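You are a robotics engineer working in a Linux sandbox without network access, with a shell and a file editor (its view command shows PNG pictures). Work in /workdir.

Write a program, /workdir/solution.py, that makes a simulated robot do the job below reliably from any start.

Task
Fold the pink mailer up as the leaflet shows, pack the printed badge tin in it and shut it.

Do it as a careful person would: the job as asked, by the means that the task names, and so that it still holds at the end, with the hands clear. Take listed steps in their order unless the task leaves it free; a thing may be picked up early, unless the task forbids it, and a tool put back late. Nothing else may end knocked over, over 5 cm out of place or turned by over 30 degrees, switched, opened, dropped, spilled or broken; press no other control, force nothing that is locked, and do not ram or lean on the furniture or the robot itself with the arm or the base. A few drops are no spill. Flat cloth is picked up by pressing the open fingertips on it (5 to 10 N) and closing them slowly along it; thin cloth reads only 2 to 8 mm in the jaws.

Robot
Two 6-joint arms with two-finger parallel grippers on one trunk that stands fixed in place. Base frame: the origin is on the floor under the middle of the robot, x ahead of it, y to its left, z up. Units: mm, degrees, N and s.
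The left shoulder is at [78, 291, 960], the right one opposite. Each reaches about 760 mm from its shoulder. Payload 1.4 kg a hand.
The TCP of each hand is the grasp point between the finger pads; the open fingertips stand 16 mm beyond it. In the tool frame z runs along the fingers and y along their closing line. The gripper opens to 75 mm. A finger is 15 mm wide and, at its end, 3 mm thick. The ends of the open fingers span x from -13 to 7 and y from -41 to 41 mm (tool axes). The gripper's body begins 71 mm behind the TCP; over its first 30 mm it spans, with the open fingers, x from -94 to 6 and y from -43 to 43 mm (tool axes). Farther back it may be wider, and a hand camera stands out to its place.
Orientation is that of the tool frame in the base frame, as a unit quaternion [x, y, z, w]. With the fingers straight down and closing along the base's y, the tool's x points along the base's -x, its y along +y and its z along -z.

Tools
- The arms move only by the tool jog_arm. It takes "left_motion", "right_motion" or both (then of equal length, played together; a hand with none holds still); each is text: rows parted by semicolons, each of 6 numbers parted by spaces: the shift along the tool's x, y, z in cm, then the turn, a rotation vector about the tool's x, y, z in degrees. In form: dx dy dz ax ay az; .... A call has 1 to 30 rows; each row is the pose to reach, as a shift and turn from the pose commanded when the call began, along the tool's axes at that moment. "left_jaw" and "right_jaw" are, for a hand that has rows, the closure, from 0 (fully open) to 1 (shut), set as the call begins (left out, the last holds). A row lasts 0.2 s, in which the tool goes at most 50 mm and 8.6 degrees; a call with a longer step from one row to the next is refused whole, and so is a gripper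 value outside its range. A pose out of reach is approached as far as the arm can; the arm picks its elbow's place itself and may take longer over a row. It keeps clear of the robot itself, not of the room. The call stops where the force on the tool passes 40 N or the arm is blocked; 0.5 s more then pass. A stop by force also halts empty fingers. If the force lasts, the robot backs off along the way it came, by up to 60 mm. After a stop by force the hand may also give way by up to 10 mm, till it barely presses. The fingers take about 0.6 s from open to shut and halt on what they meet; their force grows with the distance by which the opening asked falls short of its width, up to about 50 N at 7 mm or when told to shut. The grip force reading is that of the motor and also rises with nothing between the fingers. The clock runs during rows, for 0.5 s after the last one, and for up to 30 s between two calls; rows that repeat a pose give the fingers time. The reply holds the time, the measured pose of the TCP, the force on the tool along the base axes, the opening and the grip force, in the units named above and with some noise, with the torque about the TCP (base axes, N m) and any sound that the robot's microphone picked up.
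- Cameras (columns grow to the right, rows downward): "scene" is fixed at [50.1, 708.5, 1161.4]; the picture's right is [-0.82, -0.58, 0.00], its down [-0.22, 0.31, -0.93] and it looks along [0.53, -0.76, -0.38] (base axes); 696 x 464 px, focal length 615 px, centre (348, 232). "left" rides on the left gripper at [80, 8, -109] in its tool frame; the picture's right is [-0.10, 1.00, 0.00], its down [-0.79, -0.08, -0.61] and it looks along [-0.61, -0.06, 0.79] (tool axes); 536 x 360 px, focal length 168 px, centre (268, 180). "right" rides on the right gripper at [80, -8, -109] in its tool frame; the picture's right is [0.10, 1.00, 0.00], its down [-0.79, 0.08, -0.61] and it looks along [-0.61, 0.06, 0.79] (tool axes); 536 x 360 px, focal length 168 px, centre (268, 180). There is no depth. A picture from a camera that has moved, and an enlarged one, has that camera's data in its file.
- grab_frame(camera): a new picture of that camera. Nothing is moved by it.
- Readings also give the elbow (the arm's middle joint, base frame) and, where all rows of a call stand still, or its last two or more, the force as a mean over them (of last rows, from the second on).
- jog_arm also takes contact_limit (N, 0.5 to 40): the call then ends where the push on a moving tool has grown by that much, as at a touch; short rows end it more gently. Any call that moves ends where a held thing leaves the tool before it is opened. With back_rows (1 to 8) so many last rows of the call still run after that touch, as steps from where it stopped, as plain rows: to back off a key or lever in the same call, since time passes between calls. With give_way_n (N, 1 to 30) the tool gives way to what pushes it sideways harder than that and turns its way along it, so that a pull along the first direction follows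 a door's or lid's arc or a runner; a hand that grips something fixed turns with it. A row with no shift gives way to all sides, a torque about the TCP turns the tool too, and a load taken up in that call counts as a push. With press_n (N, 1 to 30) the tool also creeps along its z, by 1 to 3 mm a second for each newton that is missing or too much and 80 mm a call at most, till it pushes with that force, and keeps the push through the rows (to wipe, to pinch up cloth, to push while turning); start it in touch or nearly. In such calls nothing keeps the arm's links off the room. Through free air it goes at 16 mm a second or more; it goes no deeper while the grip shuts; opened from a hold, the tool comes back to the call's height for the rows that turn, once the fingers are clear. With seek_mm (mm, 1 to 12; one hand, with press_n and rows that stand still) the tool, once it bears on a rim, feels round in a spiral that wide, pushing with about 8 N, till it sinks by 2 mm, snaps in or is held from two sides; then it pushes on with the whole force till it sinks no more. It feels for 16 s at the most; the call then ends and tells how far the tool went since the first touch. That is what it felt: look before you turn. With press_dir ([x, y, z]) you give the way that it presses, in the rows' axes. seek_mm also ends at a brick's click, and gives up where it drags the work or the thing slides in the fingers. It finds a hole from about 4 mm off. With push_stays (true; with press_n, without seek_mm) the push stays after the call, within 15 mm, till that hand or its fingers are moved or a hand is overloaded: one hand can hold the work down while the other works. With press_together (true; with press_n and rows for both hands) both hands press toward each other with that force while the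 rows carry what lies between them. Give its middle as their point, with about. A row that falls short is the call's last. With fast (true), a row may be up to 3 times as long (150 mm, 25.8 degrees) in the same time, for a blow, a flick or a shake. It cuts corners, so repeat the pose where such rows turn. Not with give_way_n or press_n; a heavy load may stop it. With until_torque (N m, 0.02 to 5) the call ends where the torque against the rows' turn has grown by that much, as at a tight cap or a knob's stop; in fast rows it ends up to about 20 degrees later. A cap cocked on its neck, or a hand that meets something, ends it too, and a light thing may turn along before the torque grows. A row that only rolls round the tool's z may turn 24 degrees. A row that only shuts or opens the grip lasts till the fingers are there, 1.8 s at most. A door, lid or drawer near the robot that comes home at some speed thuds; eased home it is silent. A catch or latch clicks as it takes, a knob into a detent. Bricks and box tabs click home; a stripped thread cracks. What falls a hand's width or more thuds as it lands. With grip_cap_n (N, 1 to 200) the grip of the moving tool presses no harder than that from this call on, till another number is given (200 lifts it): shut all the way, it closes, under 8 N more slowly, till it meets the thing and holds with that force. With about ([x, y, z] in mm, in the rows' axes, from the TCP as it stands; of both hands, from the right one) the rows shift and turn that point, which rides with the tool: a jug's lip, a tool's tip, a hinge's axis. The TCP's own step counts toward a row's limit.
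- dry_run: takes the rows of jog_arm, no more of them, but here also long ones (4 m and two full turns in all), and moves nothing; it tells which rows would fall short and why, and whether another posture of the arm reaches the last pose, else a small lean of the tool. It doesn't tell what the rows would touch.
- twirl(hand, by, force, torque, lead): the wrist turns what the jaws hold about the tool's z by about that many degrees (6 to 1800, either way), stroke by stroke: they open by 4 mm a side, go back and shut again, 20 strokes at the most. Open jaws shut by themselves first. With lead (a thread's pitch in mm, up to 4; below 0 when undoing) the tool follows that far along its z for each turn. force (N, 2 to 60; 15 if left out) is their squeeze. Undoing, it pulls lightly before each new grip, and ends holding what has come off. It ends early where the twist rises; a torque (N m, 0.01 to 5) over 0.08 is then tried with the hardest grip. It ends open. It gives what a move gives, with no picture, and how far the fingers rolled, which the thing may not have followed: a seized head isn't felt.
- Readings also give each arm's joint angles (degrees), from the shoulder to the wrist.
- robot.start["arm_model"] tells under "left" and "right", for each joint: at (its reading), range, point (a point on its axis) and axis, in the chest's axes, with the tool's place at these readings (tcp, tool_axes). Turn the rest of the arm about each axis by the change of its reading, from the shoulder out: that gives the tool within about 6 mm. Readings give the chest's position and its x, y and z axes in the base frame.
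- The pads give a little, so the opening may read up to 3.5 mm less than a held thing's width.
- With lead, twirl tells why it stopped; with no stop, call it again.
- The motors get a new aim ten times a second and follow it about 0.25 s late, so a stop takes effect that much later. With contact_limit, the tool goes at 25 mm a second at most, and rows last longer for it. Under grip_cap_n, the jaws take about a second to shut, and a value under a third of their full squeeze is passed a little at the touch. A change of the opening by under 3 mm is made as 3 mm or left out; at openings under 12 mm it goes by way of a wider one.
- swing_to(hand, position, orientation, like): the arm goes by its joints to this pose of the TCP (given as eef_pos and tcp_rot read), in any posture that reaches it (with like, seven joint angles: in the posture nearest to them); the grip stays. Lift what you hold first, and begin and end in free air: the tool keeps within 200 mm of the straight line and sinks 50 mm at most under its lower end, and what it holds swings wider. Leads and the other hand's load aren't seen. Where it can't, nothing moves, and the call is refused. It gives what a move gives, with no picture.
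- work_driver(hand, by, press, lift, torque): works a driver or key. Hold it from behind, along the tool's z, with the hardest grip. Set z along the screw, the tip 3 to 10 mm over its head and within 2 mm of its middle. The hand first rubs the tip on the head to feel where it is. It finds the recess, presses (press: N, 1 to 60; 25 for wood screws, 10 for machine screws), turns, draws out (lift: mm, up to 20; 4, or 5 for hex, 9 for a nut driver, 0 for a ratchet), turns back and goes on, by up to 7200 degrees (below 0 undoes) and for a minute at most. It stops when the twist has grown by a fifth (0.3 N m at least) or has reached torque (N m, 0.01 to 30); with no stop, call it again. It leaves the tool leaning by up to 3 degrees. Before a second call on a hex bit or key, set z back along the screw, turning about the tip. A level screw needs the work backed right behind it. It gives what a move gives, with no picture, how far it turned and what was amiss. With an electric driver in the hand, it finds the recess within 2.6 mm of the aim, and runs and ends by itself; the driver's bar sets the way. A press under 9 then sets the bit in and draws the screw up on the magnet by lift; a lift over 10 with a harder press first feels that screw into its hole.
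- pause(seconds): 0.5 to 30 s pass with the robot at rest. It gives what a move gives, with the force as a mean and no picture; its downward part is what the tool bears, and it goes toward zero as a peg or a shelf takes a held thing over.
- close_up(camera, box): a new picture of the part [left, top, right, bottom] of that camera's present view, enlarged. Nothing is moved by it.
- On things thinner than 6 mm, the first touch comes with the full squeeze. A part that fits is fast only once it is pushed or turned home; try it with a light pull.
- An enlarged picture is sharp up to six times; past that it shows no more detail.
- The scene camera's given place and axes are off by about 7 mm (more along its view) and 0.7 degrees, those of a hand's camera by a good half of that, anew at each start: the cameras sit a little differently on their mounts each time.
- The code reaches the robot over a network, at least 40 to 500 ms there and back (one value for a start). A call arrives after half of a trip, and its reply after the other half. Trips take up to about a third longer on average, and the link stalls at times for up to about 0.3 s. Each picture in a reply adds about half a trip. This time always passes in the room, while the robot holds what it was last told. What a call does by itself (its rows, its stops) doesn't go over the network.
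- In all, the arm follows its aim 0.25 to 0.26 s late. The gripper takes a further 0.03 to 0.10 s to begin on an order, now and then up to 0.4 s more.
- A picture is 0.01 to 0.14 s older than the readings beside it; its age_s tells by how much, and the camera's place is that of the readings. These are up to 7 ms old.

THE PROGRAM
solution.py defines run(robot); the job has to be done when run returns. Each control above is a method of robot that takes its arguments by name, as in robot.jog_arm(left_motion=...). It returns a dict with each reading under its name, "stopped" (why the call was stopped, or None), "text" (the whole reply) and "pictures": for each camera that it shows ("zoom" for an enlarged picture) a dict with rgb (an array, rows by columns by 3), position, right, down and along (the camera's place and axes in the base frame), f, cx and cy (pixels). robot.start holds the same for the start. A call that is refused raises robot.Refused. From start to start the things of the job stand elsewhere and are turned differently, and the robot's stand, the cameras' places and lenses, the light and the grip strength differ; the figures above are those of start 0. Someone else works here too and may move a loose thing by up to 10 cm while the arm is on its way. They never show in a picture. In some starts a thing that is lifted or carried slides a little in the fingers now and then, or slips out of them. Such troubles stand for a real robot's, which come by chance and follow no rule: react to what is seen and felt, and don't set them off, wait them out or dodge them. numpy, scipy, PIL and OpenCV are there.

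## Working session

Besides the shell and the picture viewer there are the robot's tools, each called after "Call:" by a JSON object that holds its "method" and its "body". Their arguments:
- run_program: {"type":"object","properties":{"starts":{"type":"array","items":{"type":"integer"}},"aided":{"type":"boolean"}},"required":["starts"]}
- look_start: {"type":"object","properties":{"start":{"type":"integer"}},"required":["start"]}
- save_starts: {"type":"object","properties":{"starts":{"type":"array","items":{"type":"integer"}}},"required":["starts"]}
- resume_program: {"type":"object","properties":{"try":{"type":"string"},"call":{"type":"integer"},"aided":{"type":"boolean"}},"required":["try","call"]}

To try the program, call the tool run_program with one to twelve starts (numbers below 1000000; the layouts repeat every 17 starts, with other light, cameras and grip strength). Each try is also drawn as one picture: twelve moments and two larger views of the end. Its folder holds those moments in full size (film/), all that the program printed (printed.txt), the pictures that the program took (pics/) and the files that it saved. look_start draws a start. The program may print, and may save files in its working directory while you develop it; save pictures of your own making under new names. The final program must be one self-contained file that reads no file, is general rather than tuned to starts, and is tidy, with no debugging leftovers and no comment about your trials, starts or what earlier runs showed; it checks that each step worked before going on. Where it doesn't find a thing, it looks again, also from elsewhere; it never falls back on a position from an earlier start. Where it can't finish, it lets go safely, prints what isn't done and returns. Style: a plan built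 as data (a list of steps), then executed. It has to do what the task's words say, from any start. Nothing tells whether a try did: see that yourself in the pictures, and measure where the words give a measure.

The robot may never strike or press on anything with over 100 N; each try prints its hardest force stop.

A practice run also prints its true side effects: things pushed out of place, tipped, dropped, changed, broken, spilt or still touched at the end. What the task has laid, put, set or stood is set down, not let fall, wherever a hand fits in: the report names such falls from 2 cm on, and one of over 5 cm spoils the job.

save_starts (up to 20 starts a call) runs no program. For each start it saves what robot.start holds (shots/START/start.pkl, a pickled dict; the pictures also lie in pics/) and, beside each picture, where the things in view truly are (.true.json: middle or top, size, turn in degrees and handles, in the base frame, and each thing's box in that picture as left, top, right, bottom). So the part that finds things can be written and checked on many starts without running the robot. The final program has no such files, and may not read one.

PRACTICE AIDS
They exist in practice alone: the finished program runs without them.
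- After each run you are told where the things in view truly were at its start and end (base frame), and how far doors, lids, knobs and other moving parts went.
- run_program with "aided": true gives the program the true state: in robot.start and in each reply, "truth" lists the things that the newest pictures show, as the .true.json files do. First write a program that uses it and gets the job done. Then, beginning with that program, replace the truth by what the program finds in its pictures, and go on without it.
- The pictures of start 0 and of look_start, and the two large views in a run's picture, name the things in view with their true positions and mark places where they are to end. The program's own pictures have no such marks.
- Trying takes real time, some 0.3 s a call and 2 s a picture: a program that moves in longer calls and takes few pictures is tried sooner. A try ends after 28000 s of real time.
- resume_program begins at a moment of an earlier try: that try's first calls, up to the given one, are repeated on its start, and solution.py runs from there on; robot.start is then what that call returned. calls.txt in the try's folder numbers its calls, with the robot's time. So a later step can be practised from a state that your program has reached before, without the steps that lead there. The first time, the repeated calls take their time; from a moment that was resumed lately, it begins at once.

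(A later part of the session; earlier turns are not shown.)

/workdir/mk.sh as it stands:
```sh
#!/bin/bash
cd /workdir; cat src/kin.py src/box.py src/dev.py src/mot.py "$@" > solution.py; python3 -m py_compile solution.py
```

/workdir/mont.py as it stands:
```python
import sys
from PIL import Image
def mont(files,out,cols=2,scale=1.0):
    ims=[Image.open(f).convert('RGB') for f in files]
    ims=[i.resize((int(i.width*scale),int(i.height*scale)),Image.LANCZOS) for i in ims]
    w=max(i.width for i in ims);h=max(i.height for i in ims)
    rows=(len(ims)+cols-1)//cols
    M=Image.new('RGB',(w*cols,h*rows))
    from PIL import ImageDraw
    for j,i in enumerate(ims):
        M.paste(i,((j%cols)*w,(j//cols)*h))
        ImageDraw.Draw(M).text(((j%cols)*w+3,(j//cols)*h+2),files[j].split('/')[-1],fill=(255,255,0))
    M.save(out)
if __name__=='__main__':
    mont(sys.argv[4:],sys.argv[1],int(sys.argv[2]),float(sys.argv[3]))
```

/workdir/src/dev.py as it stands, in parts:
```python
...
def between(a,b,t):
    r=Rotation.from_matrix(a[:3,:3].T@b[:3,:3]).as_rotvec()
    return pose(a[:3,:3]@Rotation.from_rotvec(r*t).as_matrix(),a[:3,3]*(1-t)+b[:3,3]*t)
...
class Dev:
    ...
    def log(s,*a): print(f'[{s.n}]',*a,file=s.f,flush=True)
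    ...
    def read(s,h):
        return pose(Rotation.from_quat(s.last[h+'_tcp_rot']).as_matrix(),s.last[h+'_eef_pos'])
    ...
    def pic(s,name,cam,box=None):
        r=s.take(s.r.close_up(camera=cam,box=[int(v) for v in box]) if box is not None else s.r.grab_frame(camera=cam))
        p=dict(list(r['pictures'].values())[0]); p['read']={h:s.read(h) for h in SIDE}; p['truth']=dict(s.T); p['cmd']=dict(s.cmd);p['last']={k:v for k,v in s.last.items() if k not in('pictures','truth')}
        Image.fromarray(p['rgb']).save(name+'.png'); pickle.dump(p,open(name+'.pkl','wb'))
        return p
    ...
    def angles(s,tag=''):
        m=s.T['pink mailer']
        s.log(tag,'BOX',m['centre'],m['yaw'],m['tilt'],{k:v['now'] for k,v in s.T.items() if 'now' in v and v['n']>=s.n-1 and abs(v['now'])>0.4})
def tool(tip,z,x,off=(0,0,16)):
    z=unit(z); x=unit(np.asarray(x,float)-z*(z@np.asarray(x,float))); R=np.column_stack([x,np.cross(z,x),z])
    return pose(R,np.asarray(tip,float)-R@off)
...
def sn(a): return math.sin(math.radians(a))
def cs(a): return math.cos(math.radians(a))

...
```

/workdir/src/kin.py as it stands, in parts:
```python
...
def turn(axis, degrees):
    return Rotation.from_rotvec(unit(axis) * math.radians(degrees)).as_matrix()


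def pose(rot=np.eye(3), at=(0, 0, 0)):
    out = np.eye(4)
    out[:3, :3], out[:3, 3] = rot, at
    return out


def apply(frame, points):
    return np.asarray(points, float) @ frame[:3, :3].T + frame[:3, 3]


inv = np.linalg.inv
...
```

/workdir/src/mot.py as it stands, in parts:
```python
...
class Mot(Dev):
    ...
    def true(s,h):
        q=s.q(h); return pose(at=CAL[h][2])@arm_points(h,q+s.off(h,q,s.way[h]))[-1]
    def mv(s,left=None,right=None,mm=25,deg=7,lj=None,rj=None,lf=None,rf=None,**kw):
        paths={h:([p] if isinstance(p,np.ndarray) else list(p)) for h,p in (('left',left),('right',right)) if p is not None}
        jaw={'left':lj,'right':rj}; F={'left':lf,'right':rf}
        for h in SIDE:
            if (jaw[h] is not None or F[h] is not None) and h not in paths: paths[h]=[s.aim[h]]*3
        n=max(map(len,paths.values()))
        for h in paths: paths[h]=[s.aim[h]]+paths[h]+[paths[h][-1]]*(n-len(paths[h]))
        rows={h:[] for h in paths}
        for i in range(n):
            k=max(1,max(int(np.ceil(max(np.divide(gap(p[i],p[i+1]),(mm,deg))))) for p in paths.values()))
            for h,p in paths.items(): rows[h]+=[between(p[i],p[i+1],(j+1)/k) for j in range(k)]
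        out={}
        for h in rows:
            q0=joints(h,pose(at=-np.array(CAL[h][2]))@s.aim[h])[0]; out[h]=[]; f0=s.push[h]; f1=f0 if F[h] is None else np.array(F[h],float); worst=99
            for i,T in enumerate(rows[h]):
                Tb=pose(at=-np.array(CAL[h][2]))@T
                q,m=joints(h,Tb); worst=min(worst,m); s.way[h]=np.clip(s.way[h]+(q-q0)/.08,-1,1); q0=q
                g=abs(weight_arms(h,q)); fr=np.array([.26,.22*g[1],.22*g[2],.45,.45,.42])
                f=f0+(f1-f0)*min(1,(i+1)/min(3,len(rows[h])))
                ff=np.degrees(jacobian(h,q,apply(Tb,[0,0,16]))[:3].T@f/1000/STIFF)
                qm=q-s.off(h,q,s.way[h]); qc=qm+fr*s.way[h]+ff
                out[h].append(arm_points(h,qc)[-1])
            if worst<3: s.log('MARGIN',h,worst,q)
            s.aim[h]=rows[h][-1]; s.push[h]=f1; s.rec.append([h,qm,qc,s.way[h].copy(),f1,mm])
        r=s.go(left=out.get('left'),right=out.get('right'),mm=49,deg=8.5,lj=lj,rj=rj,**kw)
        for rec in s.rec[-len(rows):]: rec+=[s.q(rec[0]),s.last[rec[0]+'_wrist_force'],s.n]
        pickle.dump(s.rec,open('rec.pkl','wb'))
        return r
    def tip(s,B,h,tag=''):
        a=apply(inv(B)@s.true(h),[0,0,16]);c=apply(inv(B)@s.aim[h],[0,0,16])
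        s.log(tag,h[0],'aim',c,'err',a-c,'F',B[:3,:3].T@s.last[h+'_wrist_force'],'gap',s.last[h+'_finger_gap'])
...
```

Call:
{"method": "run_program", "body": {"starts": [10], "aided": true}}

```text
start 10: the program ran to its end; ended at 36 s after 25 calls; force stops 0; side effects: shop mailer is still touched; shop mailer front is still touched; picture: runs/008_start10/film.png
truly, at the start (base frame, mm): pink mailer middle [350.0, 52.0, 741.0], turned -93.0 degrees; printed badge tin middle [387.0, -255.0, 752.0], turned 137.0 degrees; pink mailer inside top [354.0, 52.0, 743.0], turned -93.0 degrees; pink mailer front wall middle [267.0, 56.0, 741.0], turned to 0.0 degrees (shut 90.0, open 0.0); pink mailer right inner wall middle [341.0, -127.0, 741.0], turned to 0.0 degrees (shut 90.0, open 0.0); pink mailer left outer wall middle [356.0, 172.0, 741.0], turned to -0.0 degrees (shut 90.0, open 0.0); pink mailer left front ear middle [274.0, 171.0, 741.0], turned to -0.0 degrees (shut 90.0, open 0.0); pink mailer right wall top middle [343.0, -98.0, 741.0], turned to 0.0 degrees (shut 90.0, open 0.0); pink mailer back wall middle [433.0, 48.0, 741.0], turned to -0.0 degrees (shut 90.0, open 0.0); pink mailer left wall top middle [357.0, 202.0, 741.0], turned to 0.0 degrees (shut 90.0, open 0.0); pink mailer right outer wall middle [344.0, -68.0, 741.0], turned to -0.0 degrees (shut 90.0, open 0.0); pink mailer left back ear middle [437.0, 163.0, 741.0], turned to 0.0 degrees (shut 90.0, open 0.0); pink mailer right front ear middle [263.0, -58.0, 741.0], turned to -0.0 degrees (shut 90.0, open 0.0); pink mailer left inner wall middle [359.0, 231.0, 741.0], turned to 0.0 degrees (shut 90.0, open 0.0); pink mailer right back ear middle [426.0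, -66.0, 741.0], turned to 0.0 degrees (shut 90.0, open 0.0); pink mailer lid middle [514.0, 44.0, 741.0], turned to -0.0 degrees (shut 90.0, open 0.0)
truly, at the end (base frame, mm): pink mailer middle [350.0, 51.0, 741.0], turned -93.0 degrees; printed badge tin middle [387.0, -255.0, 752.0], turned 137.0 degrees; pink mailer inside top [354.0, 51.0, 743.0], turned -93.0 degrees; pink mailer left front ear middle [273.0, 169.0, 742.0], turned to 0.1 degrees (shut 90.0, open 0.0); pink mailer front wall middle [267.0, 55.0, 741.0], turned to -0.0 degrees (shut 90.0, open 0.0); pink mailer right front ear middle [263.0, -60.0, 742.0], turned to 0.0 degrees (shut 90.0, open 0.0); pink mailer left wall top middle [356.0, 201.0, 742.0], turned to 0.0 degrees (shut 90.0, open 0.0); pink mailer left outer wall middle [355.0, 171.0, 742.0], turned to 0.0 degrees (shut 90.0, open 0.0); pink mailer left inner wall middle [358.0, 230.0, 742.0], turned to 0.0 degrees (shut 90.0, open 0.0); pink mailer right outer wall middle [344.0, -69.0, 742.0], turned to 0.0 degrees (shut 90.0, open 0.0); pink mailer right wall top middle [343.0, -99.0, 742.0], turned to -0.0 degrees (shut 90.0, open 0.0); pink mailer back wall middle [433.0, 47.0, 742.0], turned to 0.0 degrees (shut 90.0, open 0.0); pink mailer right inner wall middle [342.0, -128.0, 742.0], turned to -0.0 degrees (shut 90.0, open 0.0); pink mailer right back ear middle [426.0, -67.0, 742.0], turned to 0.0 degrees (shut 90.0, open 0.0); pink mailer left back ear middle [436.0, 162.0, 742.0], turned to 0.0 degrees (shut 90.0, open 0.0); pink mailer lid middle [514.0, 44.0, 742.0], turned to -0.0 degrees (shut 90.0, open 0.0)
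truly, parts that move: pink mailer front wall turns from 90 (shut) to 0 (open) degrees: 0 at the start, 0 to 0 on the way, -0 at the end; pink mailer right inner wall turns from 90 (shut) to 0 (open) degrees: 0 at the start, 0 to 0 on the way, -0 at the end; pink mailer left outer wall turns from 90 (shut) to 0 (open) degrees: -0 at the start, -0 to -0 on the way, 0 at the end; pink mailer left front ear turns from 90 (shut) to 0 (open) degrees: -0 at the start, -0 to 0.4 on the way, 0.1 at the end; pink mailer right wall top turns from 90 (shut) to 0 (open) degrees: 0 at the start, 0 to 0 on the way, -0 at the end; pink mailer back wall turns from 90 (shut) to 0 (open) degrees: -0 at the start, -0 to -0 on the way, 0 at the end; pink mailer left wall top turns from 90 (shut) to 0 (open) degrees: 0 at the start, 0 to 0 on the way, 0 at the end; pink mailer right outer wall turns from 90 (shut) to 0 (open) degrees: -0 at the start, -0 to -0 on the way, 0 at the end
```

```bash
cd /workdir; R=$(ls -d runs/* | tail -1); cat $R/log.txt; python3 mont.py tmp/a.png 2 0.8 $R/a0.png $R/l1.png $R/a1.png $R/l2_22.png
```

```text
[2]  l aim [-155.  -78.   12.] err [-0.7  0.4 -0.2] F [-0.1  0.4  3.3] gap 0.0
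[2]  r aim [ 40. -50.  15.] err [-0.4 -1.9 -0.7] F [-0.3  0.3  1.6] gap 75.0
[3]  l aim [-155.  -78.    6.] err [-0.8 -1.1 -0.7] F [ 0.8 -0.3  1.7] gap 0.0
[3]  r aim [ 40. -50.   9.] err [-0.3 -2.  -0.3] F [-0.2  0.1  1.8] gap 75.0
[4]  l aim [-155.   -78.     3.5] err [-0.8 -1.7 -0.3] F [ 1.6 -1.2  1.5] gap 0.0
[4]  r aim [ 40.  -50.    6.5] err [-0.1 -1.8  0.1] F [-0.7  0.3  2.5] gap 75.0
[5]  l aim [-155.  -78.    2.] err [-0.4 -2.  -0.9] F [ 1.1 -1.5  1.1] gap 0.0
[5]  r aim [ 40. -50.   5.] err [-0.  -1.8  0.3] F [-0.4  0.5  2.1] gap 75.0
[6]  r aim [ 40. -50.   5.] err [-0.2 -2.1 -0.4] F [-1.1  0.6  6.4] gap 75.0
[7]  r aim [ 40. -50.   5.] err [-0.2 -2.5 -0.9] F [-1.8  2.6 10.2] gap 75.0
[8]  r aim [ 40. -50.   5.] err [ 0.4 -3.  -1.8] F [-1.2  0.7 16.7] gap 75.0
[10]  l aim [-155.  -78.   -0.] err [-0.8 -1.2  0.2] F [ 0.3 -0.7  2.6] gap 0.0
[11]  l aim [-150.  -78.   -0.] err [-2.  -0.3  0.4] F [-4.4  1.4  0.3] gap 0.0
[12]  l aim [-145.  -78.   -0.] err [-2.4  1.6  0.2] F [-4.9  3.6 -1.6] gap 0.0
[13]  l aim [-140.  -78.   -0.] err [-4.2  2.4  0.3] F [-6.5  1.4  0. ] gap 0.0
[14]  l aim [-135.  -78.   -0.] err [-8.9  2.7  0.3] F [-9.3  2.5  2.9] gap 0.0
[15]  l aim [-130.  -78.   -0.] err [-13.1   2.7   0.2] F [-12.4   0.7   5.1] gap 0.0
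[16]  BOX [350.0, 52.0, 741.0] -93.0 0 {}
[17]  l aim [-129.2  -78.     4. ] err [-13.5   2.1  -3.4] F [-13.    1.2   1.7] gap 0.0
[18]  BOX [350.0, 52.0, 741.0] -93.0 0 {}
[19]  l aim [-128.4  -78.     8. ] err [-14.1   1.7  -7.4] F [-7.1 -0.3  0.9] gap 0.0
[20]  BOX [350.0, 51.0, 741.0] -93.0 0 {}
[21]  l aim [-127.  -78.   15.] err [-0.8 -0.4 -2.4] F [-1.9  2.5 -2.5] gap 0.0
[22]  BOX [350.0, 51.0, 741.0] -93.0 0 {}
[23]  l aim [-125.6  -78.    22. ] err [-1.3 -0.3 -2.3] F [-1.9  1.6 -1.6] gap 0.0
[24]  BOX [350.0, 51.0, 741.0] -93.0 0 {}
[25]  BOX [350.0, 51.0, 741.0] -93.0 0 {}
```

View /workdir/tmp/a.png

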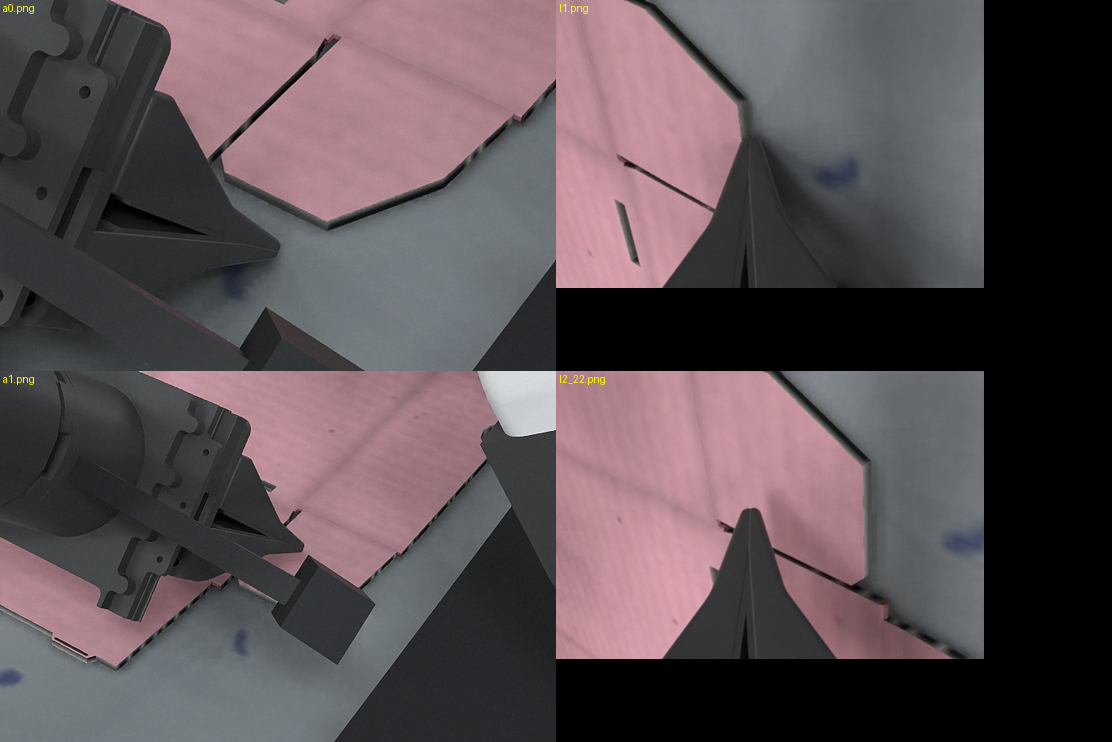

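```bash
cd /workdir; cat > exp/e4.py <<'E'
def run(robot):
    d=Mot(robot); B=pose(turn(Z,-92.9),[350.1,52,740]); W=lambda v:B[:3,:3]@v
    Rr=lambda p:B@tool(p,[-sn(15),0,-cs(15)],X)
    d.mv(right=Rr([60,0,60]),rj=0)
    d.mv(right=Rr([60,0,5]),mm=10); d.mv(rf=[0,0,-15]); d.tip(B,'right')
    for nm,tilt,x0,y in (('fe',30,-143,-78),('be',55,-143,78),('wi',15,-126.7,178),('in',40,-204.8,0)):
        L=lambda p:B@tool(p,[sn(tilt),0,-cs(tilt)],-Y,(0,20+2,16))
        d.log(nm,L([0,0,0])[:3,1])
        d.mv(left=L([x0-10,y,50]),lj=1-40/75)
        d.mv(left=[L([x0-10,y,6])],mm=12)
        d.mv(left=[L([x0-10,y,0]),L([x0,y,-1]),L([x0+8,y,-1])],mm=2); d.tip(B,'left')
        d.pic(nm+'1','left',[218,130,318,197]);d.angles()
        for z in (6,14,24):
            d.mv(left=L([x0+8+z*.2,y,z]),mm=2); d.tip(B,'left')
            d.pic(f'{nm}2_{z}','left',[188,110,348,217]);d.angles()
        d.mv(left=[L([x0-20,y,24]),L([x0-20,y,70])],mm=8)
        d.pic(f'{nm}3','left');d.angles()
E
./mk.sh exp/e4.py
```

```text
(no output)
```

Call:
{"method": "run_program", "body": {"starts": [10], "aided": true}}

```text
start 10: the program ran to its end; ended at 89 s after 51 calls; force stops 0; side effects: none; picture: runs/009_start10/film.png
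truly, at the start (base frame, mm): pink mailer middle [350.0, 52.0, 741.0], turned -93.0 degrees; printed badge tin middle [387.0, -255.0, 752.0], turned 137.0 degrees; pink mailer inside top [354.0, 52.0, 743.0], turned -93.0 degrees; pink mailer front wall middle [267.0, 56.0, 741.0], turned to 0.0 degrees (shut 90.0, open 0.0); pink mailer right inner wall middle [341.0, -127.0, 741.0], turned to 0.0 degrees (shut 90.0, open 0.0); pink mailer left outer wall middle [356.0, 172.0, 741.0], turned to -0.0 degrees (shut 90.0, open 0.0); pink mailer left front ear middle [274.0, 171.0, 741.0], turned to -0.0 degrees (shut 90.0, open 0.0); pink mailer right wall top middle [343.0, -98.0, 741.0], turned to 0.0 degrees (shut 90.0, open 0.0); pink mailer back wall middle [433.0, 48.0, 741.0], turned to -0.0 degrees (shut 90.0, open 0.0); pink mailer left wall top middle [357.0, 202.0, 741.0], turned to 0.0 degrees (shut 90.0, open 0.0); pink mailer right outer wall middle [344.0, -68.0, 741.0], turned to -0.0 degrees (shut 90.0, open 0.0); pink mailer left back ear middle [437.0, 163.0, 741.0], turned to 0.0 degrees (shut 90.0, open 0.0); pink mailer right front ear middle [263.0, -58.0, 741.0], turned to -0.0 degrees (shut 90.0, open 0.0); pink mailer left inner wall middle [359.0, 231.0, 741.0], turned to 0.0 degrees (shut 90.0, open 0.0); pink mailer right back ear middle [426.0, -66.0, 741.0], turned to 0.0 degrees (shut 90.0, open 0.0); pink mailer lid middle [514.0, 44.0, 741.0], turned to -0.0 degrees (shut 90.0, open 0.0)
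truly, at the end (base frame, mm): pink mailer middle [350.0, 42.0, 742.0], turned -93.0 degrees; printed badge tin middle [387.0, -255.0, 752.0], turned 137.0 degrees; pink mailer inside top [354.0, 42.0, 743.0], turned -93.0 degrees; pink mailer left inner wall middle [358.0, 221.0, 742.0], turned to -0.0 degrees (shut 90.0, open 0.0); pink mailer right outer wall middle [345.0, -78.0, 742.0], turned to 0.0 degrees (shut 90.0, open 0.0); pink mailer right wall top middle [343.0, -108.0, 742.0], turned to -0.0 degrees (shut 90.0, open 0.0); pink mailer left wall top middle [357.0, 192.0, 742.0], turned to -0.0 degrees (shut 90.0, open 0.0); pink mailer right inner wall middle [342.0, -137.0, 742.0], turned to -0.0 degrees (shut 90.0, open 0.0); pink mailer right front ear middle [263.0, -69.0, 742.0], turned to 0.0 degrees (shut 90.0, open 0.0); pink mailer left outer wall middle [355.0, 162.0, 742.0], turned to 0.0 degrees (shut 90.0, open 0.0); pink mailer right back ear middle [427.0, -76.0, 742.0], turned to 0.0 degrees (shut 90.0, open 0.0); pink mailer left front ear middle [273.0, 160.0, 742.0], turned to 0.0 degrees (shut 90.0, open 0.0); pink mailer left back ear middle [437.0, 153.0, 742.0], turned to 0.0 degrees (shut 90.0, open 0.0); pink mailer front wall middle [267.0, 46.0, 742.0], turned to 0.0 degrees (shut 90.0, open 0.0); pink mailer back wall middle [433.0, 39.0, 742.0], turned to -0.0 degrees (shut 90.0, open 0.0); pink mailer right lid wing middle [511.0, -66.0, 742.0], turned to 0.0 degrees (shut 90.0, open 0.0)
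truly, parts that move: pink mailer front wall turns from 90 (shut) to 0 (open) degrees: 0 at the start, 0 to 0 on the way, 0 at the end; pink mailer right inner wall turns from 90 (shut) to 0 (open) degrees: 0 at the start, 0 to 0 on the way, -0 at the end; pink mailer left outer wall turns from 90 (shut) to 0 (open) degrees: -0 at the start, -0 to -0 on the way, 0 at the end; pink mailer left front ear turns from 90 (shut) to 0 (open) degrees: -0 at the start, -0 to -0 on the way, 0 at the end; pink mailer right wall top turns from 90 (shut) to 0 (open) degrees: 0 at the start, 0 to 0 on the way, -0 at the end; pink mailer back wall turns from 90 (shut) to 0 (open) degrees: -0 at the start, -0 to -0 on the way, -0 at the end; pink mailer left wall top turns from 90 (shut) to 0 (open) degrees: 0 at the start, 0 to 0 on the way, -0 at the end; pink mailer right outer wall turns from 90 (shut) to 0 (open) degrees: -0 at the start, -0 to -0 on the way, 0 at the end
```

```bash
cd /workdir; R=$(ls -d runs/* | tail -1); cat $R/log.txt; python3 mont.py tmp/a.png 4 0.6 $R/{fe,be,wi,in}1.png $R/{fe,be,wi,in}2_24.png
```

```text
[1] right hand out of reach, approached as far as the arm can: row 9 (row 9: the arm would meet the other arm; short by 7.0 mm and 3.0 degrees)
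[2] right hand out of reach, approached as far as the arm can: row 1 (row 1: the arm would meet the other arm; short by 22.0 mm and 8.0 degrees)
[3] right hand out of reach, approached as far as the arm can: row 1 (row 1: the arm would meet the other arm; short by 33.0 mm and 8.0 degrees)
[3]  r aim [60.  0.  5.] err [ 66.    1.4 100.4] F [ 0.8 -0.5  0.9] gap 75.0
[3] fe [ 0.   0.9 -0.5]
[6]  l aim [-115.9  -78.    10. ] err [-13.6   2.   -0.4] F [-7.4  2.5  5.5] gap 40.2
[7]  BOX [350.0, 52.0, 741.0] -93.0 0 {}
[8]  l aim [-114.7  -78.    17. ] err [-3.7  0.3 -2.7] F [-0.3 -0.9 -1.6] gap 40.0
[9]  BOX [350.0, 48.0, 742.0] -92.0 0 {}
[10]  l aim [-113.1  -78.    25. ] err [-3.5 -0.5 -3.8] F [-1.2 -0.6 -2.5] gap 40.0
[11]  BOX [350.0, 48.0, 742.0] -92.0 0 {}
[12]  l aim [-111.1  -78.    35. ] err [-3.8 -0.7 -4.5] F [-0.9  0.6 -1.9] gap 40.0
[13]  BOX [350.0, 48.0, 742.0] -92.0 0 {}
[15]  BOX [350.0, 48.0, 742.0] -92.0 0 {}
[15] be [ 0.   0.6 -0.8]
[18]  l aim [-122.4   78.    17. ] err [-0.3  0.3  0.6] F [-1.9  3.4 -0.7] gap 40.0
[19]  BOX [350.0, 43.0, 742.0] -93.0 0 {}
[20]  l aim [-121.2   78.    24. ] err [-1.  -0.7 -1.4] F [-1.1  3.8 -2.4] gap 40.0
[21]  BOX [350.0, 42.0, 742.0] -93.0 0 {}
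[22]  l aim [-119.6   78.    32. ] err [-0.6 -0.2 -1.5] F [-1.4  4.5 -2.7] gap 40.0
[23]  BOX [350.0, 42.0, 742.0] -93.0 0 {}
[24]  l aim [-117.6   78.    42. ] err [-0.7 -0.4 -1.4] F [-1.5  4.1 -2.2] gap 40.0
[25]  BOX [350.0, 42.0, 742.0] -93.0 0 {}
[27]  BOX [350.0, 42.0, 742.0] -93.0 0 {}
[27] wi [ 0.   1.  -0.3]
[27] MARGIN left -0.8484682816101667 [10.7 78.4 17.7 81.9 75.1  8. ]
[28] MARGIN left 0.02109829396800933 [10.7 76.7 31.1 70.1 75.1  8. ]
[29] MARGIN left 1.1691059103912664 [12.6 78.7 28.6 70.1 75.2 10. ]
[30]  l aim [-97.4 178.    4.7] err [-3.2 -2.1 -1.3] F [-0.3 -4.2  1.8] gap 40.0
[31]  BOX [350.0, 42.0, 742.0] -93.0 0 {}
[31] MARGIN left 0.8200845763974485 [12.7 78.5 27.4 71.5 75.2 10.2]
[32]  l aim [-96.2 178.   11.7] err [-2.2  3.3  3.7] F [ 1.7  8.  -1.7] gap 40.0
[33]  BOX [350.0, 42.0, 742.0] -93.0 0 {}
[33] MARGIN left 0.3461321958747021 [12.9 78.6 25.5 73.3 75.2 10.3]
[34]  l aim [-94.6 178.   19.7] err [-3.   1.   0.3] F [-0.1  3.1 -0.8] gap 40.0
[35]  BOX [350.0, 42.0, 742.0] -93.0 0 {}
[35] MARGIN left -0.3358041712398858 [13.1 79.2 22.  76.1 75.2 10.6]
[36]  l aim [-92.6 178.   29.7] err [-3.2 -1.  -5.5] F [-0.9 -2.8  1. ] gap 40.0
[37]  BOX [350.0, 42.0, 742.0] -93.0 0 {}
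[37] MARGIN left -2.2845710394659022 [ 9.6 78.1 13.8 86.3 75.1  6.9]
[39]  BOX [350.0, 42.0, 742.0] -93.0 0 {}
[39] in [ 0.   0.8 -0.6]
[42]  l aim [-179.9    0.    13.1] err [-3.5  2.4  0.7] F [-2.4  2.7  0.3] gap 40.0
[43]  BOX [350.0, 42.0, 742.0] -93.0 0 {}
[44]  l aim [-178.7    0.    20.1] err [-1.2 -1.3 -2.1] F [-1.   1.2 -1.6] gap 40.0
[45]  BOX [350.0, 42.0, 742.0] -93.0 0 {}
[46]  l aim [-177.1    0.    28.1] err [-1.5 -1.4 -1.7] F [-1.4  2.3 -2.2] gap 40.0
[47]  BOX [350.0, 42.0, 742.0] -93.0 0 {}
[48]  l aim [-175.1    0.    38.1] err [-1.  -3.3 -3.1] F [-1.3 -0.3 -2. ] gap 40.0
[49]  BOX [350.0, 42.0, 742.0] -93.0 0 {}
[51]  BOX [350.0, 42.0, 742.0] -93.0 0 {}
```

View /workdir/tmp/a.png

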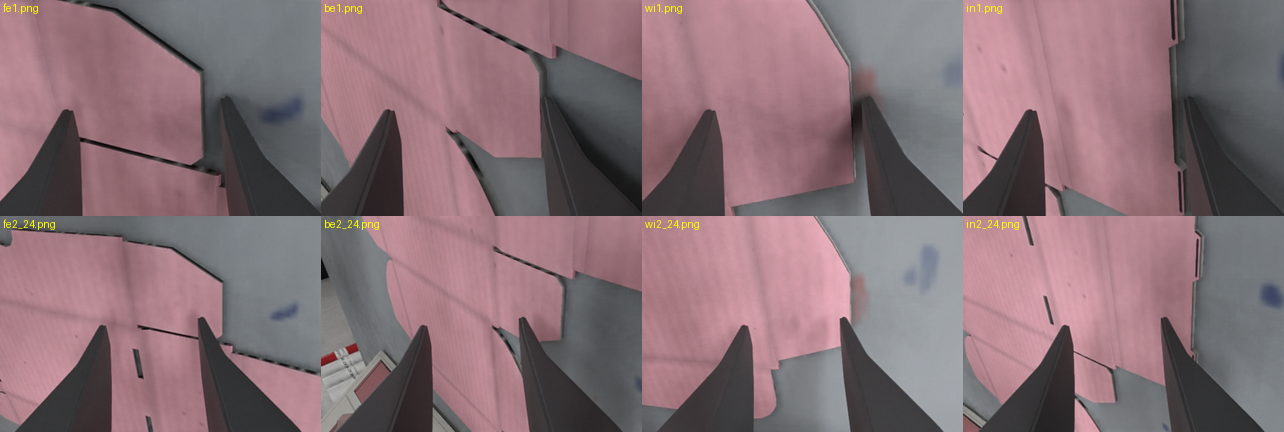

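```bash
cd /workdir; python3 - <<'E'
s=open('src/mot.py').read()
s=s.replace("""        return r
    def tip""","""        if r['stopped'] or 'out of reach' in r['text']: raise SystemError('stopped')
        return r
    def tip""")
s=s.replace("def tip(s,B,h,tag=''):","def tip(s,B,h,tag='',off=(0,0,16)):").replace("apply(inv(B)@s.true(h),[0,0,16]);c=apply(inv(B)@s.aim[h],[0,0,16])","apply(inv(B)@s.true(h),off);c=apply(inv(B)@s.aim[h],off)")
open('src/mot.py','w').write(s)
E
cat > exp/e4.py <<'E'
def run(robot):
    d=Mot(robot); B=pose(turn(Z,-92.9),[350.1,52,740]); W=lambda v:B[:3,:3]@v
    Rr=lambda p:B@tool(p,[-sn(15),0,-cs(15)],X)
    d.mv(right=Rr([60,0,60]),left=B@tool([-150,-60,70],[.5,0,-.87],-Y),rj=0)
    d.mv(right=Rr([60,0,5]),mm=10); d.mv(rf=[0,0,-15]); d.tip(B,'right')
    o=(0,22,16)
    for nm,tilt,x0,y in (('fe',25,-143,-78),('be',45,-143,78),('in',35,-204.8,0)):
        L=lambda p:B@tool(p,[sn(tilt),0,-cs(tilt)],-Y,o)
        d.mv(left=L([x0-8,y,50]),lj=1-40/75)
        d.mv(left=[L([x0-8,y,6])],mm=12)
        d.mv(left=[L([x0-8,y,0]),L([x0,y,0]),L([x0+10,y,0])],mm=2); d.tip(B,'left','',o)
        d.pic(nm+'1','left',[218,130,318,197]);d.angles()
        for z in (6,14,24):
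            d.mv(left=L([x0+10+z*.2,y,z]),mm=2); d.tip(B,'left','',o)
            d.pic(f'{nm}2_{z}','left',[188,110,348,217]);d.angles()
        d.mv(left=[L([x0-20,y,24]),L([x0-20,y,70])],mm=8)
        d.pic(f'{nm}3','left');d.angles()
E
./mk.sh exp/e4.py
```

```text
(no output)
```

Call:
{"method": "run_program", "body": {"starts": [10], "aided": true}}

```text
start 10: the program ran to its end; ended at 68 s after 39 calls; force stops 0; side effects: shop mailer is still touched; picture: runs/010_start10/film.png
truly, at the start (base frame, mm): pink mailer middle [350.0, 52.0, 741.0], turned -93.0 degrees; printed badge tin middle [387.0, -255.0, 752.0], turned 137.0 degrees; pink mailer inside top [354.0, 52.0, 743.0], turned -93.0 degrees; pink mailer front wall middle [267.0, 56.0, 741.0], turned to 0.0 degrees (shut 90.0, open 0.0); pink mailer right inner wall middle [341.0, -127.0, 741.0], turned to 0.0 degrees (shut 90.0, open 0.0); pink mailer left outer wall middle [356.0, 172.0, 741.0], turned to -0.0 degrees (shut 90.0, open 0.0); pink mailer left front ear middle [274.0, 171.0, 741.0], turned to -0.0 degrees (shut 90.0, open 0.0); pink mailer right wall top middle [343.0, -98.0, 741.0], turned to 0.0 degrees (shut 90.0, open 0.0); pink mailer back wall middle [433.0, 48.0, 741.0], turned to -0.0 degrees (shut 90.0, open 0.0); pink mailer left wall top middle [357.0, 202.0, 741.0], turned to 0.0 degrees (shut 90.0, open 0.0); pink mailer right outer wall middle [344.0, -68.0, 741.0], turned to -0.0 degrees (shut 90.0, open 0.0); pink mailer left back ear middle [437.0, 163.0, 741.0], turned to 0.0 degrees (shut 90.0, open 0.0); pink mailer right front ear middle [263.0, -58.0, 741.0], turned to -0.0 degrees (shut 90.0, open 0.0); pink mailer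 left inner wall middle [359.0, 231.0, 741.0], turned to 0.0 degrees (shut 90.0, open 0.0); pink mailer right back ear middle [426.0, -66.0, 741.0], turned to 0.0 degrees (shut 90.0, open 0.0); pink mailer lid middle [514.0, 44.0, 741.0], turned to -0.0 degrees (shut 90.0, open 0.0)
truly, at the end (base frame, mm): pink mailer middle [350.0, 52.0, 741.0], turned -93.0 degrees; printed badge tin middle [387.0, -255.0, 752.0], turned 137.0 degrees; pink mailer inside top [354.0, 52.0, 743.0], turned -93.0 degrees; pink mailer right outer wall middle [344.0, -68.0, 741.0], turned to 0.0 degrees (shut 90.0, open 0.0); pink mailer right wall top middle [343.0, -98.0, 741.0], turned to -0.0 degrees (shut 90.0, open 0.0); pink mailer right front ear middle [263.0, -59.0, 742.0], turned to -0.0 degrees (shut 90.0, open 0.0); pink mailer left inner wall middle [359.0, 231.0, 741.0], turned to 0.0 degrees (shut 90.0, open 0.0); pink mailer right back ear middle [426.0, -67.0, 742.0], turned to 0.0 degrees (shut 90.0, open 0.0); pink mailer front wall middle [267.0, 56.0, 742.0], turned to 0.0 degrees (shut 90.0, open 0.0); pink mailer back wall middle [433.0, 48.0, 741.0], turned to 0.0 degrees (shut 90.0, open 0.0); pink mailer left wall top middle [357.0, 202.0, 741.0], turned to -0.0 degrees (shut 90.0, open 0.0); pink mailer right inner wall middle [341.0, -127.0, 741.0], turned to -0.0 degrees (shut 90.0, open 0.0); pink mailer left outer wall middle [356.0, 172.0, 741.0], turned to -0.0 degrees (shut 90.0, open 0.0); pink mailer left front ear middle [274.0, 170.0, 742.0], turned to -0.0 degrees (shut 90.0, open 0.0); pink mailer left back ear middle [437.0, 162.0, 742.0], turned to -0.0 degrees (shut 90.0, open 0.0); pink mailer right lid wing middle [510.0, -57.0, 742.0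], turned to 0.0 degrees (shut 90.0, open 0.0)
truly, parts that move: pink mailer front wall turns from 90 (shut) to 0 (open) degrees: 0 at the start, 0 to 0 on the way, 0 at the end; pink mailer right inner wall turns from 90 (shut) to 0 (open) degrees: 0 at the start, 0 to 0 on the way, -0 at the end; pink mailer left outer wall turns from 90 (shut) to 0 (open) degrees: -0 at the start, -0 to -0 on the way, -0 at the end; pink mailer left front ear turns from 90 (shut) to 0 (open) degrees: -0 at the start, -0 to 9.8 on the way, -0 at the end; pink mailer right wall top turns from 90 (shut) to 0 (open) degrees: 0 at the start, 0 to 0 on the way, -0 at the end; pink mailer back wall turns from 90 (shut) to 0 (open) degrees: -0 at the start, -0 to -0 on the way, 0 at the end; pink mailer left wall top turns from 90 (shut) to 0 (open) degrees: 0 at the start, 0 to 0 on the way, -0 at the end; pink mailer right outer wall turns from 90 (shut) to 0 (open) degrees: -0 at the start, -0 to -0 on the way, 0 at the end
```

```bash
cd /workdir; R=$(ls -d runs/* | tail -1); cat $R/log.txt; python3 mont.py tmp/a.png 3 0.6 $R/{fe,be,in}1.png $R/{fe,be,in}2_24.png
```

```text
[3]  r aim [60.  0.  5.] err [ 0.1 -3.3 -1.9] F [ 0.3  0.2 16.1] gap 75.0
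[6]  l aim [-133.  -78.   -0.] err [-10.5  -0.2  -0.5] F [-6.  -0.3  6.9] gap 40.0
[7]  BOX [350.0, 52.0, 741.0] -93.0 0 {}
[8]  l aim [-131.8  -78.     6. ] err [-11.5  -0.2  -4.1] F [-3.8  1.1 -3.3] gap 40.2
[9]  BOX [350.0, 52.0, 741.0] -93.0 0 {'left front ear': 2.0}
[10]  l aim [-130.2  -78.    14. ] err [-12.4  -0.2  -5. ] F [-4.6 -0.2 -2.4] gap 40.2
[11]  BOX [350.0, 52.0, 741.0] -93.0 0 {'left front ear': 9.8}
[12]  l aim [-128.2  -78.    24. ] err [-4.1 -0.4 -3. ] F [-0.3  0.6 -2.1] gap 40.0
[13]  BOX [350.0, 52.0, 741.0] -93.0 0 {}
[15]  BOX [350.0, 52.0, 741.0] -93.0 0 {}
[18]  l aim [-133.   78.   -0.] err [-10.4   3.1  -0.4] F [-5.3  4.1  0.1] gap 40.2
[19]  BOX [350.0, 52.0, 741.0] -93.0 0 {}
[20]  l aim [-131.8   78.     6. ] err [-9.7 -0.9 -3.8] F [-4.4  3.1 -2. ] gap 40.0
[21]  BOX [350.0, 52.0, 741.0] -93.0 0 {}
[22]  l aim [-130.2   78.    14. ] err [-2.3 -1.  -3.5] F [-1.9  3.1 -1.7] gap 40.0
[23]  BOX [350.0, 52.0, 741.0] -93.0 0 {}
[24]  l aim [-128.2   78.    24. ] err [-2.  -2.8 -3.2] F [ 0.4  1.8 -1.6] gap 40.0
[25]  BOX [350.0, 52.0, 741.0] -93.0 0 {}
[27]  BOX [350.0, 52.0, 741.0] -93.0 0 {}
[30]  l aim [-194.8    0.    -0. ] err [-10.8   2.6  -0.3] F [-6.3  3.   0.1] gap 40.2
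[31]  BOX [350.0, 52.0, 741.0] -93.0 0 {}
[32]  l aim [-193.6    0.     6. ] err [-4.8  2.8 -1.9] F [-2.1  3.5 -1.4] gap 40.0
[33]  BOX [350.0, 52.0, 741.0] -93.0 0 {}
[34]  l aim [-192.    0.   14.] err [-1.3 -0.2 -0.9] F [-1.8  2.2 -1.3] gap 40.0
[35]  BOX [350.0, 52.0, 741.0] -93.0 0 {}
[36]  l aim [-190.    0.   24.] err [-1.2 -1.6 -1.6] F [-1.3  1.5 -3. ] gap 40.0
[37]  BOX [350.0, 52.0, 741.0] -93.0 0 {}
[39]  BOX [350.0, 52.0, 741.0] -93.0 0 {}
```

View /workdir/tmp/a.png

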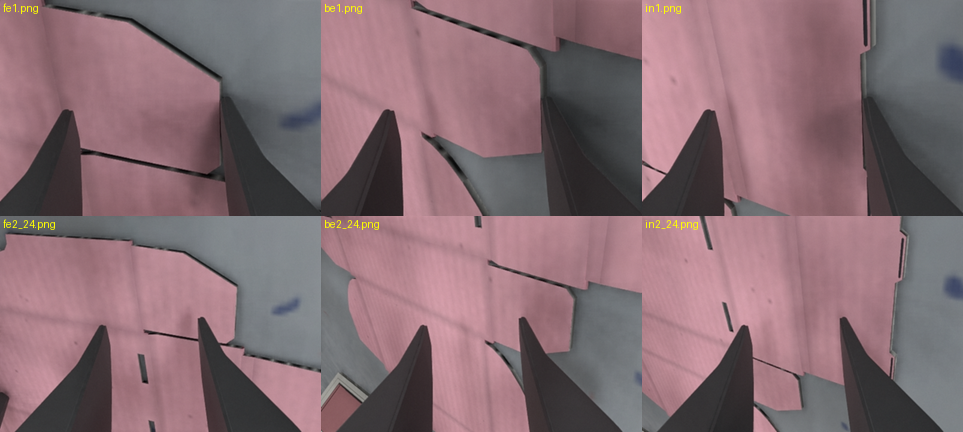

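```bash
cd /workdir; python3 - <<'E'
s=open('src/mot.py').read()
s=s.replace("""        rows={h:[] for h in paths}
""","""        rows={h:[] for h in paths}; fs={h:[] for h in paths}
        for h in paths:
            f=np.array(s.push[h] if F[h] is None else F[h],float).reshape(-1,3); F[h]=[s.push[h]]+list(f)+[f[-1]]*(n-len(f))
""")
s=s.replace("""            for h,p in paths.items(): rows[h]+=[between(p[i],p[i+1],(j+1)/k) for j in range(k)]
""","""            k=max(k,max(int(np.ceil(np.linalg.norm(F[h][i+1]-F[h][i])/2.5)) for h in paths))
            for h,p in paths.items(): rows[h]+=[between(p[i],p[i+1],(j+1)/k) for j in range(k)]; fs[h]+=[F[h][i]+(F[h][i+1]-F[h][i])*(j+1)/k for j in range(k)]
""")
s=s.replace("f0=s.push[h]; f1=f0 if F[h] is None else np.array(F[h],float);","f1=fs[h][-1];").replace("f=f0+(f1-f0)*min(1,(i+1)/min(3,len(rows[h])))","f=fs[h][i]")
open('src/mot.py','w').write(s)
E
cat > exp/e4.py <<'E'
def run(robot):
    d=Mot(robot); B=pose(turn(Z,-92.9),[350.1,52,740]); W=lambda v:B[:3,:3]@v
    Rr=lambda p:B@tool(p,[-sn(15),0,-cs(15)],X)
    d.mv(right=Rr([60,0,60]),left=B@tool([-150,-60,70],[.5,0,-.87],-Y),rj=0)
    d.mv(right=Rr([60,0,5]),mm=10); d.mv(rf=[0,0,-20]); d.tip(B,'right')
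    o=(0,20,16)
    for nm,tilt,x0,y,f in (('fe',15,-143,-78,6),('be',10,-143,78,9)):
        L=lambda p,t=tilt:B@tool(p,[sn(t),0,-cs(t)],-Y,o)
        d.mv(left=L([x0-6,y,50]),lj=1-40/75)
        d.mv(left=[L([x0-6,y,6])],mm=12)
        d.mv(left=[L([x0-6,y,0.8]),L([x0,y,0.8]),L([x0+1,y,0.8])],mm=2,lf=[Z*0,Z*0,W([f,0,0])]); d.tip(B,'left','',o)
        for A in ((0,5,10,15,20),(25,30,35,40),(45,50,55,60)):
            d.mv(left=[L([-90-52*cs(a),y,0.8+52*sn(a)]) for a in A],lf=[W([f*cs(a),0,-f*sn(a)]) for a in A],mm=5); d.tip(B,'left','',o)
            d.pic(f'{nm}2_{A[-1]}','left',[218,130,318,197]);d.angles()
        d.mv(lf=Z*0)
        d.mv(left=[L([x0-20,y,70])],mm=8)
        d.pic(f'{nm}3','left');d.angles()
E
./mk.sh exp/e4.py
```

```text
(no output)
```

Call:
{"method": "run_program", "body": {"starts": [10], "aided": true}}

```text
start 10: the program ran to its end; ended at 48 s after 27 calls; force stops 0; side effects: shop mailer is still touched; picture: runs/011_start10/film.png
truly, at the start (base frame, mm): pink mailer middle [350.0, 52.0, 741.0], turned -93.0 degrees; printed badge tin middle [387.0, -255.0, 752.0], turned 137.0 degrees; pink mailer inside top [354.0, 52.0, 743.0], turned -93.0 degrees; pink mailer front wall middle [267.0, 56.0, 741.0], turned to 0.0 degrees (shut 90.0, open 0.0); pink mailer right inner wall middle [341.0, -127.0, 741.0], turned to 0.0 degrees (shut 90.0, open 0.0); pink mailer left outer wall middle [356.0, 172.0, 741.0], turned to -0.0 degrees (shut 90.0, open 0.0); pink mailer left front ear middle [274.0, 171.0, 741.0], turned to -0.0 degrees (shut 90.0, open 0.0); pink mailer right wall top middle [343.0, -98.0, 741.0], turned to 0.0 degrees (shut 90.0, open 0.0); pink mailer back wall middle [433.0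, 48.0, 741.0], turned to -0.0 degrees (shut 90.0, open 0.0); pink mailer left wall top middle [357.0, 202.0, 741.0], turned to 0.0 degrees (shut 90.0, open 0.0); pink mailer right outer wall middle [344.0, -68.0, 741.0], turned to -0.0 degrees (shut 90.0, open 0.0); pink mailer left back ear middle [437.0, 163.0, 741.0], turned to 0.0 degrees (shut 90.0, open 0.0); pink mailer right front ear middle [263.0, -58.0, 741.0], turned to -0.0 degrees (shut 90.0, open 0.0); pink mailer left inner wall middle [359.0, 231.0, 741.0], turned to 0.0 degrees (shut 90.0, open 0.0); pink mailer right back ear middle [426.0, -66.0, 741.0], turned to 0.0 degrees (shut 90.0, open 0.0); pink mailer lid middle [514.0, 44.0, 741.0], turned to -0.0 degrees (shut 90.0, open 0.0)
truly, at the end (base frame, mm): pink mailer middle [351.0, 51.0, 741.0], turned -93.0 degrees; printed badge tin middle [387.0, -255.0, 752.0], turned 137.0 degrees; pink mailer inside top [355.0, 51.0, 743.0], turned -93.0 degrees; pink mailer right outer wall middle [344.0, -69.0, 742.0], turned to 0.0 degrees (shut 90.0, open 0.0); pink mailer left back ear middle [439.0, 159.0, 749.0], turned to 18.8 degrees (shut 90.0, open 0.0); pink mailer right wall top middle [342.0, -99.0, 742.0], turned to -0.0 degrees (shut 90.0, open 0.0); pink mailer right front ear middle [262.0, -59.0, 742.0], turned to 0.0 degrees (shut 90.0, open 0.0); pink mailer right back ear middle [425.0, -68.0, 742.0], turned to 0.0 degrees (shut 90.0, open 0.0); pink mailer front wall middle [268.0, 56.0, 742.0], turned to 0.0 degrees (shut 90.0, open 0.0); pink mailer back wall middle [434.0, 46.0, 741.0], turned to -0.0 degrees (shut 90.0, open 0.0); pink mailer left wall top middle [360.0, 200.0, 742.0], turned to -0.0 degrees (shut 90.0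, open 0.0); pink mailer right inner wall middle [340.0, -128.0, 742.0], turned to -0.0 degrees (shut 90.0, open 0.0); pink mailer left outer wall middle [358.0, 171.0, 742.0], turned to 0.0 degrees (shut 90.0, open 0.0); pink mailer left inner wall middle [361.0, 230.0, 742.0], turned to -0.0 degrees (shut 90.0, open 0.0); pink mailer left lid wing middle [522.0, 142.0, 742.0], turned to 0.0 degrees (shut 90.0, open 0.0); pink mailer right lid wing middle [510.0, -60.0, 742.0], turned to 0.0 degrees (shut 90.0, open 0.0)
truly, parts that move: pink mailer front wall turns from 90 (shut) to 0 (open) degrees: 0 at the start, 0 to 0 on the way, 0 at the end; pink mailer right inner wall turns from 90 (shut) to 0 (open) degrees: 0 at the start, 0 to 0 on the way, -0 at the end; pink mailer left outer wall turns from 90 (shut) to 0 (open) degrees: -0 at the start, -0 to -0 on the way, 0 at the end; pink mailer left front ear turns from 90 (shut) to 0 (open) degrees: -0 at the start, -0 to 0.1 on the way, 0.1 at the end; pink mailer right wall top turns from 90 (shut) to 0 (open) degrees: 0 at the start, 0 to 0 on the way, -0 at the end; pink mailer back wall turns from 90 (shut) to 0 (open) degrees: -0 at the start, -0 to -0 on the way, -0 at the end; pink mailer left wall top turns from 90 (shut) to 0 (open) degrees: 0 at the start, 0 to 0 on the way, -0 at the end; pink mailer right outer wall turns from 90 (shut) to 0 (open) degrees: -0 at the start, -0 to -0 on the way, 0 at the end
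```

```bash
cd /workdir; R=$(ls -d runs/* | tail -1); cat $R/log.txt; python3 mont.py tmp/a.png 3 0.6 $R/{fe,be}2_{20,40,60}.png
```

```text
[3]  r aim [60.  0.  5.] err [ 0.6 -3.5 -2.6] F [-0.7  0.9 22. ] gap 75.0
[6]  l aim [-142.   -78.     0.8] err [ 1.7 -0.7 -0.1] F [-7.5 -2.7  0.2] gap 40.7
[7]  l aim [-138.9  -78.    18.6] err [12.1 -2.2 -1. ] F [-0.2 -0.9 -1.5] gap 40.0
[8]  BOX [350.0, 52.0, 741.0] -93.0 0 {}
[9]  l aim [-129.8  -78.    34.2] err [14.3  3.  -2.1] F [-0.6  0.7 -1.7] gap 40.0
[10]  BOX [350.0, 52.0, 741.0] -93.0 0 {}
[11]  l aim [-116.   -78.    45.8] err [ 6.1  1.7 -4.5] F [-0.4 -0.6 -1.5] gap 40.0
[12]  BOX [350.0, 52.0, 741.0] -93.0 0 {}
[15]  BOX [350.0, 52.0, 741.0] -93.0 0 {}
[18]  l aim [-142.    78.     0.8] err [ 4.   0.  -1.2] F [-8.7 -3.5  1.2] gap 40.7
[19]  l aim [-138.9   78.    18.6] err [ 3.2  1.5 -4.6] F [-8.1  1.7 -0.8] gap 40.7
[20]  BOX [351.0, 51.0, 741.0] -93.0 0 {'left back ear': 15.5}
[21]  l aim [-129.8   78.    34.2] err [-1.5  1.5 -9.8] F [-6.6  1.3 -0.5] gap 40.7
[22]  BOX [351.0, 51.0, 741.0] -93.0 0 {'left back ear': 28.1}
[23]  l aim [-116.    78.    45.8] err [ -8.3   1.2 -10.7] F [-6.2 -3.4  1.6] gap 40.5
[24]  BOX [351.0, 51.0, 741.0] -93.0 0 {'left back ear': 43.1}
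[27]  BOX [351.0, 51.0, 741.0] -93.0 0 {'left back ear': 18.8}
```

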